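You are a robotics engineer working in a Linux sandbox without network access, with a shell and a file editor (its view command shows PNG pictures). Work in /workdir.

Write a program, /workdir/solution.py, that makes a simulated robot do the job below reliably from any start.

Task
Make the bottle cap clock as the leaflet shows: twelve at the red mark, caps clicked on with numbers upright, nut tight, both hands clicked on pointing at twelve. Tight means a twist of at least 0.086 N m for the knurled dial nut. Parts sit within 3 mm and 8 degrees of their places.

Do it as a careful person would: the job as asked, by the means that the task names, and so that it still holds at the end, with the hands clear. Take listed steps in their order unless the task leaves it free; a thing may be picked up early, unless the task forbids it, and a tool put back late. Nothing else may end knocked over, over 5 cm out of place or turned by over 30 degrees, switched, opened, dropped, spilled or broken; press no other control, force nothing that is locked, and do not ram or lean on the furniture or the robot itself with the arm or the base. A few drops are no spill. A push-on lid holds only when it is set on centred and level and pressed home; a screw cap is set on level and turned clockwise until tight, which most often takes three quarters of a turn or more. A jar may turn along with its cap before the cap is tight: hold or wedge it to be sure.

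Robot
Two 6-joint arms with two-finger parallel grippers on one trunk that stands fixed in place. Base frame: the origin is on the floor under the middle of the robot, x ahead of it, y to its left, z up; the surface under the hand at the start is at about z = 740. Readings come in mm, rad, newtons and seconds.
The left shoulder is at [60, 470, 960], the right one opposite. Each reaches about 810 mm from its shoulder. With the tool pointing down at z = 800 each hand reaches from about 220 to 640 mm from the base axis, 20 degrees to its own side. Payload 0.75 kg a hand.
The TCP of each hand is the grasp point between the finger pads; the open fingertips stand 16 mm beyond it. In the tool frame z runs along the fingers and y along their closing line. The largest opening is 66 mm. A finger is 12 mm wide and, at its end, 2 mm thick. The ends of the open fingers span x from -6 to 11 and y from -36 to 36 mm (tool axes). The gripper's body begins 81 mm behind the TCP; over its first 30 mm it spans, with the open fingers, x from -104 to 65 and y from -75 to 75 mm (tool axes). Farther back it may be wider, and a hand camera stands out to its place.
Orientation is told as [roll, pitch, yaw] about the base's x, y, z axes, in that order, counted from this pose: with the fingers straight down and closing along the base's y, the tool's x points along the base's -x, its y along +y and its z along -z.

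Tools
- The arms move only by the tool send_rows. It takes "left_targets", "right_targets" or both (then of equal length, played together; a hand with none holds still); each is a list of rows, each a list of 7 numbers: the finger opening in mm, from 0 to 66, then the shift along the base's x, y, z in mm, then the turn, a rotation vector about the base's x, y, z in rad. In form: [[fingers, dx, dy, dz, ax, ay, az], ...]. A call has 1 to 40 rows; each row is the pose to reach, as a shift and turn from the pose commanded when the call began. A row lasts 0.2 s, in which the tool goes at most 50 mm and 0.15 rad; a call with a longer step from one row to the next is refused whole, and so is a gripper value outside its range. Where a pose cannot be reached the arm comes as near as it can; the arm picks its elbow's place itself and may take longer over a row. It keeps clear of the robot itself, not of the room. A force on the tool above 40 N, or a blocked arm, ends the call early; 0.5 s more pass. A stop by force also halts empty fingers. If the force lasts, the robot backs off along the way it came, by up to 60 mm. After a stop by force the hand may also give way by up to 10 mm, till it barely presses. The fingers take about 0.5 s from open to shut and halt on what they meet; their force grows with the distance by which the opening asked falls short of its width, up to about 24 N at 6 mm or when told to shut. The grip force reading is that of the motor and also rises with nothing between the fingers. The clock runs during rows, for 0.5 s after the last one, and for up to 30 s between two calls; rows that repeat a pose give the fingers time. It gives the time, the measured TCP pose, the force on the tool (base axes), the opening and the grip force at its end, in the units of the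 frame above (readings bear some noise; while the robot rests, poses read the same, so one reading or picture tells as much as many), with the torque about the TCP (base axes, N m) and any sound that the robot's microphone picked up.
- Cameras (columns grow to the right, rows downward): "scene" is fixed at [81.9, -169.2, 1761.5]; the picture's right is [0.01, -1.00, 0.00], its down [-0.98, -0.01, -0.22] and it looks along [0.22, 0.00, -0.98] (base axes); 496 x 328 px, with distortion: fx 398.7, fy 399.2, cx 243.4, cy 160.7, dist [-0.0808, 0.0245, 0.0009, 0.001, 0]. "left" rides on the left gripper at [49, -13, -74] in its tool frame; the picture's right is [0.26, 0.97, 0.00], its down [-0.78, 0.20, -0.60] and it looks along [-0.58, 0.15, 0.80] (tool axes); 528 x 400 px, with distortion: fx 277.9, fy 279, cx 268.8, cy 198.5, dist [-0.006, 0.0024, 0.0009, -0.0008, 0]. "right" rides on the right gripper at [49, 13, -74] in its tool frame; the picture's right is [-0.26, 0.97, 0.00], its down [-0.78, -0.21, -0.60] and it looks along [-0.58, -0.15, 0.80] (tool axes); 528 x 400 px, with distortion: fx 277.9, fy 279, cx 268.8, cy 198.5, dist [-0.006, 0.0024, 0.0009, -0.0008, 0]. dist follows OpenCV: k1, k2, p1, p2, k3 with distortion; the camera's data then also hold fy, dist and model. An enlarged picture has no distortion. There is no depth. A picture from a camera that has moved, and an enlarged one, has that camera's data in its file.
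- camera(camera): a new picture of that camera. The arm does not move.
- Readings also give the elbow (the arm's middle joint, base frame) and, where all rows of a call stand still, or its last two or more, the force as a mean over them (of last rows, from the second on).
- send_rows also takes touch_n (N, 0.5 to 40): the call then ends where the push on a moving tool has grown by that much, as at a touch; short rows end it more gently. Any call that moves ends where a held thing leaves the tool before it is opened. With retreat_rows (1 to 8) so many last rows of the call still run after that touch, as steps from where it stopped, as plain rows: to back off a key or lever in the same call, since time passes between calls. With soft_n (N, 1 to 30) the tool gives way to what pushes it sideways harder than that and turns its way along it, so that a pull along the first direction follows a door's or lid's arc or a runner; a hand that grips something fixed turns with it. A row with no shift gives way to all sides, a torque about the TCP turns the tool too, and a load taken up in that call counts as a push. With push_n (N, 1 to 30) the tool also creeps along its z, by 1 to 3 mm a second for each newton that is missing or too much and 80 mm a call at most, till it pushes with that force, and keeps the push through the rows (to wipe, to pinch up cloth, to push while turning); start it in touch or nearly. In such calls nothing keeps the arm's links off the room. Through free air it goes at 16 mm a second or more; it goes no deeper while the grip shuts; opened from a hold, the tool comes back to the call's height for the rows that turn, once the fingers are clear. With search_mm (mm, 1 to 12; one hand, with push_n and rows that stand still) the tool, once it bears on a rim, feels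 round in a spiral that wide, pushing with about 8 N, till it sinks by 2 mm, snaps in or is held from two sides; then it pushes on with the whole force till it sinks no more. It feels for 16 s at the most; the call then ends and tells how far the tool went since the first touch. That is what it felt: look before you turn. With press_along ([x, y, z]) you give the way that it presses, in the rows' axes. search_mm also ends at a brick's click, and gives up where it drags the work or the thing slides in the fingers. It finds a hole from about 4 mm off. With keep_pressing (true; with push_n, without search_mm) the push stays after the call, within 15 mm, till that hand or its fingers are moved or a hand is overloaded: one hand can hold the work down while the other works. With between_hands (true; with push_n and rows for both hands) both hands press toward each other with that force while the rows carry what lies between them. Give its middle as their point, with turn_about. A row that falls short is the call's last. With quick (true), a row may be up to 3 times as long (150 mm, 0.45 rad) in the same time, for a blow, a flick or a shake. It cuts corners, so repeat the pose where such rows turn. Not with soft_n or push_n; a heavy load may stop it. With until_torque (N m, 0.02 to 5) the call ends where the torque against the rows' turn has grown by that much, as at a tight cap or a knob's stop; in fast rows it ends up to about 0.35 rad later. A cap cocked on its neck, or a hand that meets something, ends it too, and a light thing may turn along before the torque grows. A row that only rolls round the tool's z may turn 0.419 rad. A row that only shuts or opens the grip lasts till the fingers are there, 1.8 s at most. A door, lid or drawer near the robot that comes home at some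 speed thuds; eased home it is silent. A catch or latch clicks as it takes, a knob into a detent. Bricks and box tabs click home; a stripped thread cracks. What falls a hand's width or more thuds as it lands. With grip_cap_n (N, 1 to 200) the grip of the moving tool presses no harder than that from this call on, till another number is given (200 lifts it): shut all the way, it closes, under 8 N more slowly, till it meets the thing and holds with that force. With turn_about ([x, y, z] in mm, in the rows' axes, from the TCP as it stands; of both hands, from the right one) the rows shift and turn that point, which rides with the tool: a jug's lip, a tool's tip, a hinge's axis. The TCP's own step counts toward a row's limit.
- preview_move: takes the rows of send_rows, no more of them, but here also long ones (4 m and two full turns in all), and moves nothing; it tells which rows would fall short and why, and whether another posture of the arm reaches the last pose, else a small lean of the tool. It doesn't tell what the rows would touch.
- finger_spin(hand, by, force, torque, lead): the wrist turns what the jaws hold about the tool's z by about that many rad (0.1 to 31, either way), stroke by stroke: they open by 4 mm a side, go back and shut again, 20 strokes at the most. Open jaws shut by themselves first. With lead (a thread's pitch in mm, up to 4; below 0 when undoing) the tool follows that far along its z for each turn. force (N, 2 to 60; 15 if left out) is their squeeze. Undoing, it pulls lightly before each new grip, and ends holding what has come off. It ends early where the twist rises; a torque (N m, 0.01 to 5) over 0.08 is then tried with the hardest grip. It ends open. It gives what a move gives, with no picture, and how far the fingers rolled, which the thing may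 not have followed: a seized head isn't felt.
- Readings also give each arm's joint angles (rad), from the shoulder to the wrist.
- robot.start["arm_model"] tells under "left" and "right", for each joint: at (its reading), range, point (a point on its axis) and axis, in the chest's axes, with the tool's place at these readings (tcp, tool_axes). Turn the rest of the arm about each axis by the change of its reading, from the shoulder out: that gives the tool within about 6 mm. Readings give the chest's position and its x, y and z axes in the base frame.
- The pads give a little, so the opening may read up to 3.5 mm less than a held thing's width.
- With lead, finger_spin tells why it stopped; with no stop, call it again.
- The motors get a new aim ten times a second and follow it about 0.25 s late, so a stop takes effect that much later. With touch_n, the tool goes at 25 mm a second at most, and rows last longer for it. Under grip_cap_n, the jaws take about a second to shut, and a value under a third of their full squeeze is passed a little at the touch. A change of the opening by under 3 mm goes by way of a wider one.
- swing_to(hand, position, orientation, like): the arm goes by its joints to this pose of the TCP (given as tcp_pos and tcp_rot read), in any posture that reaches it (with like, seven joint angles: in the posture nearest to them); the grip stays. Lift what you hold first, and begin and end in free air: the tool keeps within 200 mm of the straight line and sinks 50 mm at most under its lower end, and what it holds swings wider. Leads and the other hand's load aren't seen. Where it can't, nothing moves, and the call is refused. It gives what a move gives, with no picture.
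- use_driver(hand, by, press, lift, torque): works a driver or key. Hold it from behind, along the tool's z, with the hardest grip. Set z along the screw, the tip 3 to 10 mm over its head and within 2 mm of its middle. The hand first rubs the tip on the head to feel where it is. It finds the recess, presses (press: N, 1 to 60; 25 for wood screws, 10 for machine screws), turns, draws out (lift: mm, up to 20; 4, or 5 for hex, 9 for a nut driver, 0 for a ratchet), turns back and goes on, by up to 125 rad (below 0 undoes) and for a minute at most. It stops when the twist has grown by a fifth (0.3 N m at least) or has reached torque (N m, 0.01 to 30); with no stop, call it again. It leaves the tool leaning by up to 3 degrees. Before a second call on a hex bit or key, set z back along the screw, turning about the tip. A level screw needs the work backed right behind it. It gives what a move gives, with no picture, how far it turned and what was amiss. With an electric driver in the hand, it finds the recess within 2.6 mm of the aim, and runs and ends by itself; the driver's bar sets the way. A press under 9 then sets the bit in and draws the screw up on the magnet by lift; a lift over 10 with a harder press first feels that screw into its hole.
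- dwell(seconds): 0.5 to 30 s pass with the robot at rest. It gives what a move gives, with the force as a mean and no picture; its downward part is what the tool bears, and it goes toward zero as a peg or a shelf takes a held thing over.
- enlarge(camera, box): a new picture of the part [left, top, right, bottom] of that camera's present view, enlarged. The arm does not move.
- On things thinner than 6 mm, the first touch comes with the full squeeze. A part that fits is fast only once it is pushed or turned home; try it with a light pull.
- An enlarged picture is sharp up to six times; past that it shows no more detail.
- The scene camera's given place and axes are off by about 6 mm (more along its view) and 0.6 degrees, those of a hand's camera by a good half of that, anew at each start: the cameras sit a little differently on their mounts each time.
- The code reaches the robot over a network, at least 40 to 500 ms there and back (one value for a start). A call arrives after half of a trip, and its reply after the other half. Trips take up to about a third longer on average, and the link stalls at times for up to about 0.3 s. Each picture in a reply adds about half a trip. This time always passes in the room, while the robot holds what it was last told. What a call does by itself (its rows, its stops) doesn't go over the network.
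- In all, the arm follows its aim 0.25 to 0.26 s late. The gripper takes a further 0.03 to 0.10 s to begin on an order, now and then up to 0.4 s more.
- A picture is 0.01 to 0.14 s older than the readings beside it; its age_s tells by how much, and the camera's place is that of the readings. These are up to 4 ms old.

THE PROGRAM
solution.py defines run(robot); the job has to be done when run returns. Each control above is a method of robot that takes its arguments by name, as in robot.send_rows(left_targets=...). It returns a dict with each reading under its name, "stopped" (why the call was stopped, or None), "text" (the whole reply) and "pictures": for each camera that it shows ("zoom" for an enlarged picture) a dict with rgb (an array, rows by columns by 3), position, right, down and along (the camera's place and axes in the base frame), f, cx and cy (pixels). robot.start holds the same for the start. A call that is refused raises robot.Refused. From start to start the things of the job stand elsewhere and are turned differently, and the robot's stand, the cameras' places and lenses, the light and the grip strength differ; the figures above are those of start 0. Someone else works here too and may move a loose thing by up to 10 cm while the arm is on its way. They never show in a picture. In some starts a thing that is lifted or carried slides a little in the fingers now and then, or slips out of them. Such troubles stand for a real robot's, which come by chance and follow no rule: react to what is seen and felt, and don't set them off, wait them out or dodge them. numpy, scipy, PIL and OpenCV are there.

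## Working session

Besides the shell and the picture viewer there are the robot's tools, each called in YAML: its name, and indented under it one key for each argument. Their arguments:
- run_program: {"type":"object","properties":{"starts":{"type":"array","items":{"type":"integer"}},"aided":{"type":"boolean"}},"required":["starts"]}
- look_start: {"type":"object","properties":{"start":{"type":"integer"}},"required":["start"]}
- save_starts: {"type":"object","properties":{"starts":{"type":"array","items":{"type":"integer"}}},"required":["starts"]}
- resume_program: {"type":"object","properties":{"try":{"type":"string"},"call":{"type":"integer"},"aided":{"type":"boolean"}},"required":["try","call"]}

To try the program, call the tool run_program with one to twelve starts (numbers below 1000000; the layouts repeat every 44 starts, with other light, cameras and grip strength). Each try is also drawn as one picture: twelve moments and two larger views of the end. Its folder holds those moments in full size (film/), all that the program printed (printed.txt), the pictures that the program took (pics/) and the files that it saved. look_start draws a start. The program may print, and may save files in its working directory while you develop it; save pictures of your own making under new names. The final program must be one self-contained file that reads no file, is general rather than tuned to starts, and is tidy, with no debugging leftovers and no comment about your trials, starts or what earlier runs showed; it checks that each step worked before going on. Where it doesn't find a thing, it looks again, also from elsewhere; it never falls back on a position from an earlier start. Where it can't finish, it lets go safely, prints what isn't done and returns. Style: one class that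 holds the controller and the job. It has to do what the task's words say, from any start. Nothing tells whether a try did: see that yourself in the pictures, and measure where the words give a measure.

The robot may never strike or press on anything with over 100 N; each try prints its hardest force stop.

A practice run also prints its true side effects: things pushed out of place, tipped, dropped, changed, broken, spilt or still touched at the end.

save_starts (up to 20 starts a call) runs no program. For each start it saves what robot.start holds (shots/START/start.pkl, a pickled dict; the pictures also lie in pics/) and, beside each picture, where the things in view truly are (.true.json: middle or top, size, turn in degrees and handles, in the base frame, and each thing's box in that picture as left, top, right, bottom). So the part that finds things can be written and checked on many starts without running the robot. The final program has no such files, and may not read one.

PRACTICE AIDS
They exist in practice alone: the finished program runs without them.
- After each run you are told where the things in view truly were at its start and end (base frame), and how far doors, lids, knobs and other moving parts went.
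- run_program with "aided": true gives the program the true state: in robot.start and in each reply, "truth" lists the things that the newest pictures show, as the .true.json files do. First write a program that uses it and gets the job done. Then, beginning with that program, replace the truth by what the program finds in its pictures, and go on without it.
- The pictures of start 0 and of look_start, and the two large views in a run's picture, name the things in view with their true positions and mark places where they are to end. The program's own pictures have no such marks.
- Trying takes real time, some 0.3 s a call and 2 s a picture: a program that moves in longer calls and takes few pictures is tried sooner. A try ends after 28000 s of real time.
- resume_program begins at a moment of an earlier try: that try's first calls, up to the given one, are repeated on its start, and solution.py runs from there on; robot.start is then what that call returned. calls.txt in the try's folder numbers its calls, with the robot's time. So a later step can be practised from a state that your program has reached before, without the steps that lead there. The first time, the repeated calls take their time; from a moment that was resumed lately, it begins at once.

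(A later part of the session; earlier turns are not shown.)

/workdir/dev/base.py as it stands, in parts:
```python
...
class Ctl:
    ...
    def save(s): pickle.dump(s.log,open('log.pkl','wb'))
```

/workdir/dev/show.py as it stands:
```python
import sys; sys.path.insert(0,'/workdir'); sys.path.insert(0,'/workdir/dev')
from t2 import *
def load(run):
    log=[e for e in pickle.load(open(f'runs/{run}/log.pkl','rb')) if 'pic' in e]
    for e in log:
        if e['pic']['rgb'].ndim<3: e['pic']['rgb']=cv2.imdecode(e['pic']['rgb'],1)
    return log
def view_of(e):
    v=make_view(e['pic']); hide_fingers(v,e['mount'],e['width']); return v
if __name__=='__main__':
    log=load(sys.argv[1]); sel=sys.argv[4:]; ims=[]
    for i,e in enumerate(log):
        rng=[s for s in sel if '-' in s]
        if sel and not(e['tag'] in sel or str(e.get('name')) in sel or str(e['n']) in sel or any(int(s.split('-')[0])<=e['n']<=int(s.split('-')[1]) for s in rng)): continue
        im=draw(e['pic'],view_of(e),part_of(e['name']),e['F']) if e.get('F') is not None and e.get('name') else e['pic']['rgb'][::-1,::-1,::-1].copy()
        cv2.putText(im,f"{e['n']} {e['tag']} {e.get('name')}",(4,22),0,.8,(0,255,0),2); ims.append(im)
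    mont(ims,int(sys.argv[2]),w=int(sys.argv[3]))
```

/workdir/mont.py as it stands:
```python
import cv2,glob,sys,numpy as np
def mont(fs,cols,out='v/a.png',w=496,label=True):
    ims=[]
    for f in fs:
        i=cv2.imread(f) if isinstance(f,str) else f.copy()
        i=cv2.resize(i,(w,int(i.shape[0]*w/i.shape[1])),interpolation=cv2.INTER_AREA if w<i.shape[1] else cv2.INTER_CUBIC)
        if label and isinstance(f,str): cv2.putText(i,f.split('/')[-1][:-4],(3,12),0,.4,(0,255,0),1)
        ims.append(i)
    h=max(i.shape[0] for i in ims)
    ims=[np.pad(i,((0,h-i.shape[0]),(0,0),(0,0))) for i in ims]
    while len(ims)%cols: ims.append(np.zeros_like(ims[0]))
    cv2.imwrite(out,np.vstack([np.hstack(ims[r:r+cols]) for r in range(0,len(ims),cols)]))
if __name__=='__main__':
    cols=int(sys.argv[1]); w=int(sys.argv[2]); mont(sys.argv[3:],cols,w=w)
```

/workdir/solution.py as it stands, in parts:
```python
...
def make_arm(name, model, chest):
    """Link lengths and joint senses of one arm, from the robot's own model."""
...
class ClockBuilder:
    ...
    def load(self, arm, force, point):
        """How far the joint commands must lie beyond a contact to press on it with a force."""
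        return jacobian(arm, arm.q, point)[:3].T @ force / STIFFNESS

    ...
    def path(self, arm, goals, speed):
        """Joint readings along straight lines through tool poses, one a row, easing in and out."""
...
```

```bash
cd /workdir && ls runs/020_start7/film | tail -5; grep -n "dial moved\|FAIL\|left the tool\|thud" runs/020_start*/trace.txt | cut -c1-190; python3 mont.py 2 800 $(ls runs/020_start7/film/* | tail -2) $(ls runs/020_start16/film/* | tail -2)
```

```text
07_478s.png
08_660s.png
09_774s.png
10_906s.png
11_1053s.png
runs/020_start10/trace.txt:2:12s #6 dial moved [422.16 -70.56   3.19] 3.77 [(64, 65), (19, 20), (81, 81), (14, 14), (113, 118)]
runs/020_start10/trace.txt:135:  [453] send_rows ['stopped in row 4 (right hand): the held thing left the tool; the commanded pose is now the measured one']
runs/020_start10/trace.txt:136:FAIL stopped in row 4 (right hand): the held thing left the tool; the commanded pose is now the measured one
runs/020_start10/trace.txt:181:FAIL bad
runs/020_start15/trace.txt:2:12s #6 dial moved [424.75 -26.92   0.82] 0.45 [(48, 55), (19, 20), (105, 105), (18, 18), (133, 142)]
runs/020_start15/trace.txt:279:FAIL bad
runs/020_start16/trace.txt:2:12s #6 dial moved [364.66 -18.86   6.71] -0.26 [(47, 47), (19, 20), (36, 37), (4, 4), (75, 75)]
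runs/020_start16/trace.txt:38:  [164] send_rows ['stopped in row 4 (left hand): the held thing left the tool; the commanded pose is now the measured one']
runs/020_start16/trace.txt:39:FAIL stopped in row 4 (left hand): the held thing left the tool; the commanded pose is now the measured one
runs/020_start16/trace.txt:54:  [213] send_rows ['stopped in row 7 (left hand): the held thing left the tool; the commanded pose is now the measured one']
runs/020_start16/trace.txt:55:FAIL stopped in row 7 (left hand): the held thing left the tool; the commanded pose is now the measured one
runs/020_start16/trace.txt:146:FAIL bad
runs/020_start2/trace.txt:2:11s #6 dial moved [463.85 -40.11  -2.74] 0.73 [(75, 80), (18, 20), (99, 99), (16, 17), (153, 171)]
runs/020_start4/trace.txt:4:20s #10 dial moved [398.32 -14.52   0.09] 80.84 [(81, 98), (19, 20), (99, 99), (17, 17), (167, 171)]
runs/020_start4/trace.txt:142:FAIL bad
runs/020_start4/trace.txt:224:FAIL the cap 1 is no longer between the fingers
runs/020_start4/trace.txt:234:FAIL the cap 3 is not where it was
runs/020_start5/trace.txt:2:12s #6 dial moved [462.   -17.11   0.08] 1.68 [(75, 85), (18, 20), (102, 102), (16, 17), (162, 164)]
runs/020_start5/trace.txt:4:15s #9 dial moved [-55.82   0.85  -0.17] 1.04 [(38, 38), (19, 20), (63, 63), (10, 10), (87, 89)]
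runs/020_start5/trace.txt:79:FAIL the cap 1 is not where it was
runs/020_start5/trace.txt:204:FAIL bad
runs/020_start5/trace.txt:268:FAIL the cap 11 is not where it was
runs/020_start7/trace.txt:2:11s #6 dial moved [464.02 -22.55   1.38] 2.03 [(68, 84), (18, 20), (89, 100), (16, 17), (161, 162)]
runs/020_start7/trace.txt:18:FAIL the cap 1 is not where it was
runs/020_start7/trace.txt:202:  [613] send_rows ['stopped in row 4 (right hand): the held thing left the tool; the commanded pose is now the measured one']
runs/020_start7/trace.txt:203:FAIL stopped in row 4 (right hand): the held thing left the tool; the commanded pose is now the measured one
runs/020_start7/trace.txt:227:  [686] send_rows ['stopped in row 6 (right hand): the held thing left the tool; the commanded pose is now the measured one']
runs/020_start7/trace.txt:228:FAIL stopped in row 6 (right hand): the held thing left the tool; the commanded pose is now the measured one
```

View /workdir/v/a.png

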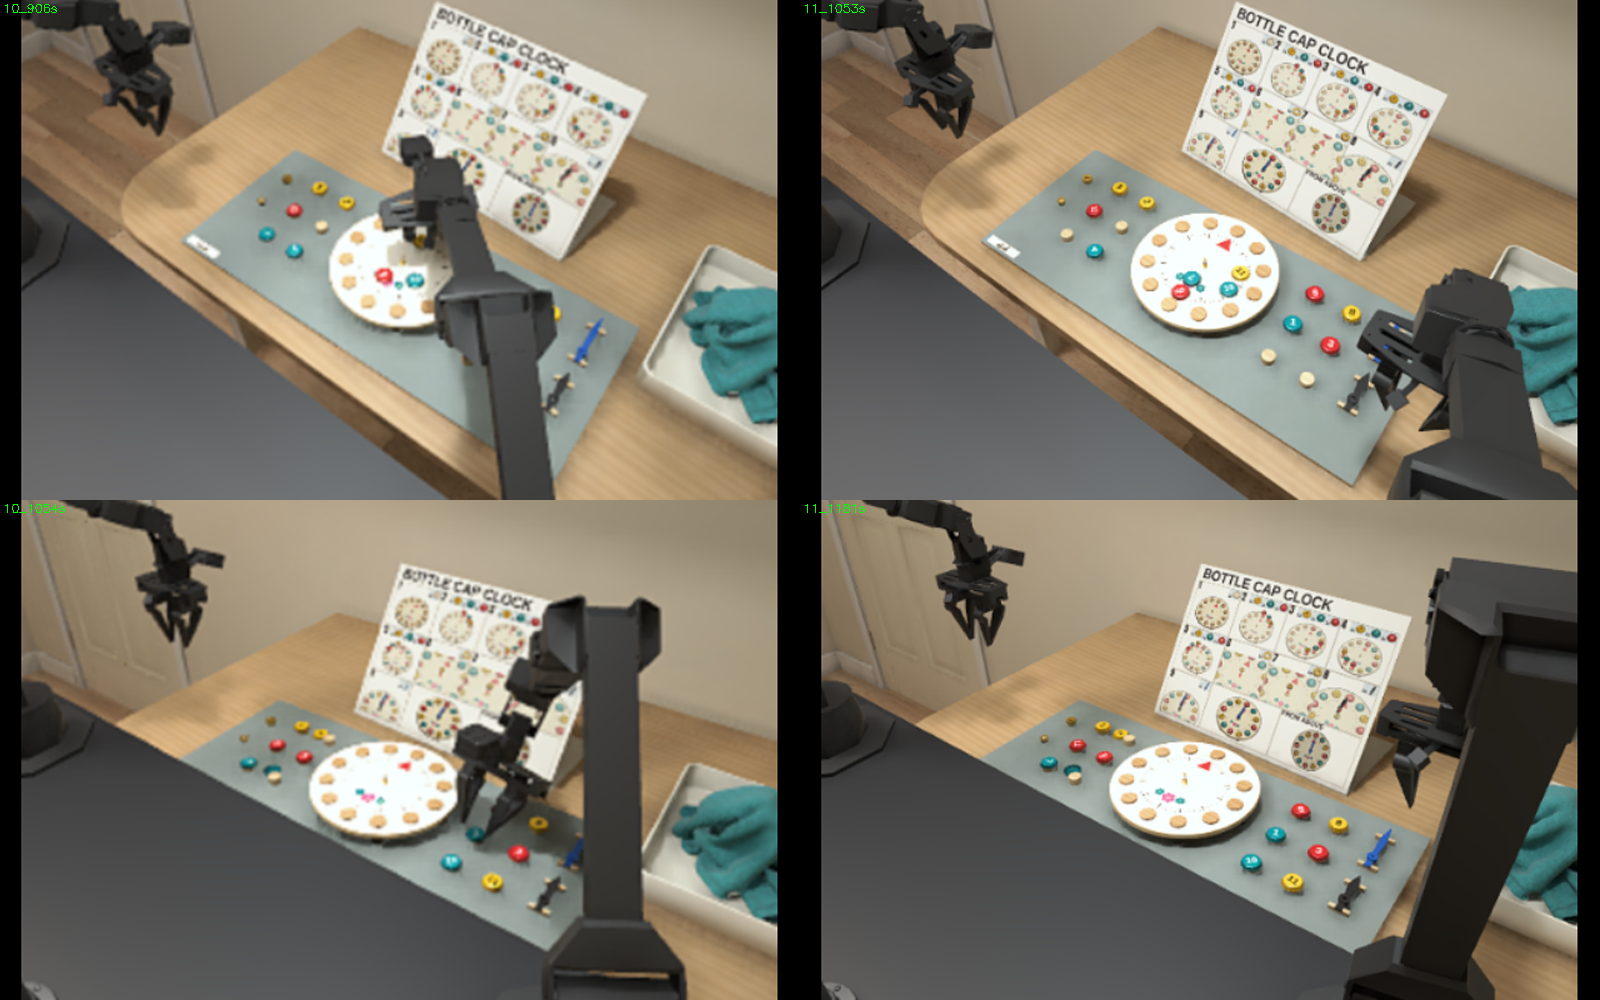

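```bash
cd /workdir && python3 - <<'EOF'
import pickle,numpy as np,sys
sys.path.insert(0,'.')
import solution as S
st=pickle.load(open('shots/0/start.pkl','rb'))
for n in('left','right'):
    a=S.make_arm(n,st['arm_model'][n],np.array(st['chest position'])); print(n,a.upper,a.fore,a.hand,a.crook,a.shoulder,a.limits.T)
d=pickle.load(open('runs/019_start32/state_1142.pkl','rb')); print(np.degrees(d['estimate'][39]))
for n in (100,464,584,809,1050):
    d=pickle.load(open(f'runs/019_start32/state_{n}.pkl','rb')); print(n,d['estimate'][36:38],np.degrees(d['estimate'][39]))
EOF
rm -f trace.txt; ls runs/019_start32/film; python3 -c "
from PIL import Image
im=Image.open('/workdir/runs/019_start32/film.png'); print(im.size); w,h=im.size; im.crop((0,int(h*0.55),w,h)).save('/workdir/v/a.png')"
```

```text
left 305.89491659718703 299.9541965033995 199.76453639222353 0.1961208904560069 [ 59.9 469.9 960. ] [[-3.05 -1.82  0.03 -3.05 -1.83 -3.05]
 [ 3.05  1.22  3.11  3.05  2.2   3.05]]
right 305.8208298988151 300.00873320621855 199.64458419902104 0.195893475208886 [  59.9 -470.1  960. ] [[-3.05 -1.82  0.03 -3.05 -1.83 -3.05]
 [ 3.05  1.22  3.11  3.05  2.2   3.05]]
-1.6209992658112142
100 [531.89 -27.44] -0.2858837209023313
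464 [492.52 -10.26] 0.5074919871638522
584 [493.14 -11.98] 1.1357328146334567
809 [490.65 -10.63] 1.2054012786223747
1050 [481.86 -87.44] -1.162087853730443
00_0s.png
01_55s.png
02_107s.png
03_232s.png
04_359s.png
05_552s.png
06_761s.png
07_936s.png
08_1153s.png
09_1578s.png
10_1942s.png
11_2285s.png
(1280, 1000)
```

View /workdir/v/a.png

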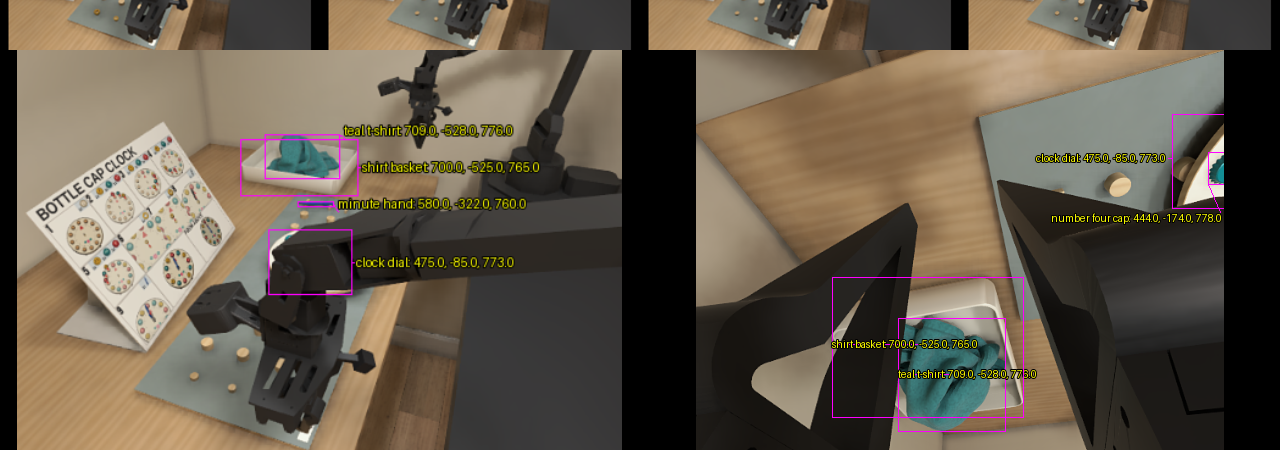

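```bash
cd /workdir && python3 - <<'EOF'
import sys; sys.path.insert(0,'dev'); sys.path.insert(0,'.')
import pickle,numpy as np
log=pickle.load(open('runs/019_start32/log.pkl','rb'))
last=None
for e in log:
    D=e['D']; y=np.degrees(np.arctan2(D[1,0],D[0,0]))
    if e['n']>1100 and (last is None or abs(y-last)>0.3): print(e['n'],e['name'],D[:3,3].round(1),round(y,1)); last=y
EOF
grep -v "stops so far" runs/019_start32/trace.txt | tail -22 | cut -c1-150; tail -5 runs/019_start32/calls.txt | cut -c1-200;  python3 dev/show.py 019_start32 3 520 1380-1500
```

```text
1103 hour hand [480.8 -87.1 778.1] -1.6
2204s #1384   at grip True [ 0.05 -0.57 -0.29]
2206s #1385   width 14.0
2211s #1388   dial [ 0.03  0.02 -0.07]
2211s #1389   held 14.0 False [0. 0. 0.] [0. 0. 0.]
2215s #1392   dial [0.   0.08 0.03]
2215s #1393   held 14.0 False [0. 0. 0.] [0. 0. 0.]
2221s #1396   hover True [ 0.09 -0.13  9.18]
2221s #1396 SETBACK the minute hand lies askew between the fingers
2230s #1401    down [-1.49 -0.23  0.4 ]
2237s #1405 bring [480.68 -87.18] [480.68 -42.18] 13.47 7.82
2237s #1405 plan minute hand right 0.0 -4.86
2239s #1407   seen 22 [ 0.34 -1.13 -0.79]
2243s #1410   seen 0 [-0.21  0.02  0.3 ]
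2250s #1415   at grip True [-0.36  0.18  0.42]
2251s #1416   width 14.0
2257s #1419   dial [-0.05 -0.08  0.05]
2257s #1420   held 14.0 False [0. 0. 0.] [0. 0. 0.]
2260s #1422   dial [-0.04  0.09 -0.09]
2260s #1423   held 14.0 False [0. 0. 0.] [0. 0. 0.]
2263s #1425   hover True [ 0.08 -0.05  8.07]
2263s #1425 SETBACK the minute hand lies askew between the fingers
2273s #1430    down [-1.12 -0.62  0.13]
1432 2276.6 s send_rows
1433 2277.8 s send_rows
1434 2279.6 s send_rows
1435 2281.2 s send_rows
1436 2284.6 s send_rows
```

View /workdir/v/a.png

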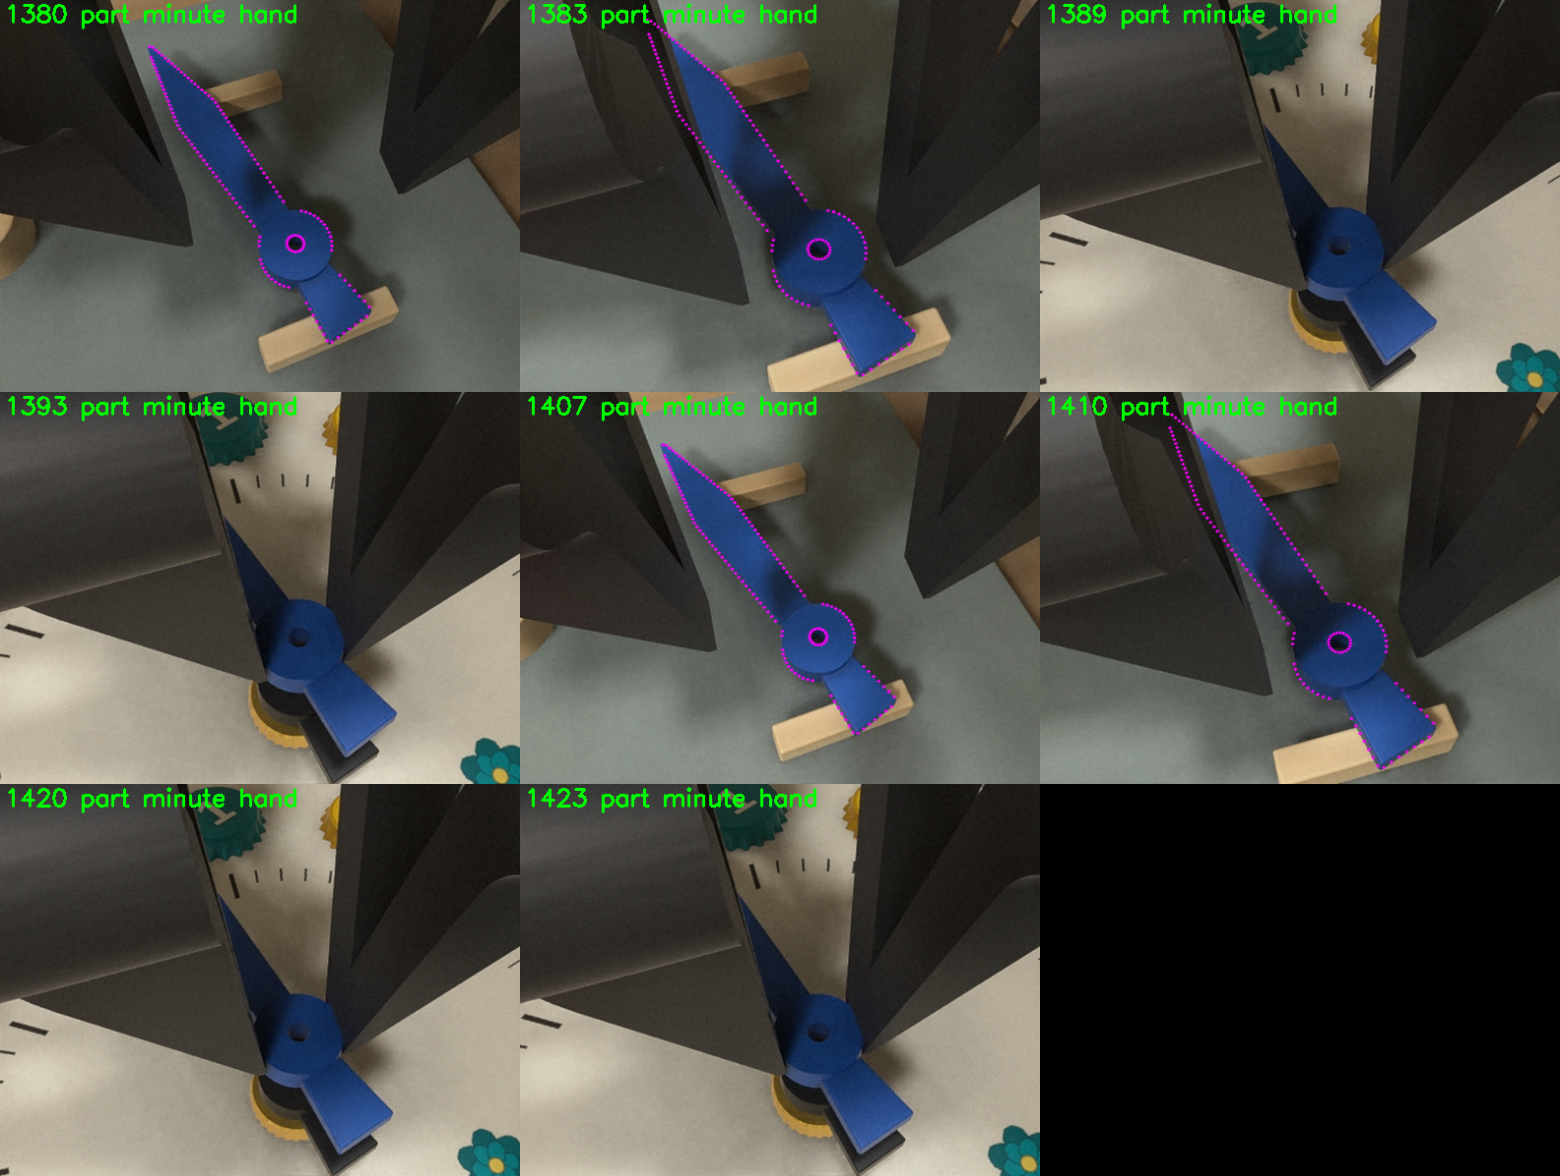

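```bash
cd /workdir && grep -l "pop" runs/*/trace.txt runs/*/printed.txt 2>/dev/null | head; grep -h -B3 -A3 "pop" runs/*/printed.txt 2>/dev/null | cut -c1-160 | head -30; python3 - <<'EOF'
from PIL import Image
import glob
ims=[]
for f,box in (('runs/019_start32/film/09_1578s.png',None),('runs/020_start16/film/11_1181s.png',None),('runs/019_start4/film/00_0s.png',None)):
    im=Image.open('/workdir/'+f); print(im.size)
EOF
ls runs/019_start32/pics | wc -l; python3 dev/show.py 019_start4 4 400 survey 740-790 | head
```

```text
runs/013_start10/printed.txt
runs/013_start16/printed.txt
558s #219  press 21 [-1.12 -2.29  0.94] [ 1.78  1.11 17.97]
560s #220  press 25 [-1.11 -2.38  0.94] [-0.99 -1.02 21.27]
561s #221  press 29 [-1.03 -2.42  0.61] [-2.91 -2.2  25.2 ]
  [222] send_rows ['heard: pop']
565s #226 result [-0.09 -0.27 -0.63] [-0.49  0.46  0.11] [(57, 57), (16, 16), (44, 46)]
565s #226 plan 3 right 0.0 0.01
570s #229 seen cap 3 22 [-1.2   0.38  4.27]
--
646s #366  press 21 [-0.45 -0.77  1.48] [-0.54 -0.19 19.5 ]
648s #367  press 25 [-0.34 -1.05  1.29] [-0.7  -1.13 21.94]
649s #368  press 29 [-0.35 -0.8   0.2 ] [ 1.17  1.2  28.55]
  [369] send_rows ['heard: pop']
653s #373 result [-0.32  0.16  2.78] [ 1.51  5.48 -0.8 ] [(81, 105), (19, 26), (15, 20)]
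(640, 400)
(640, 400)
(640, 400)
610
```

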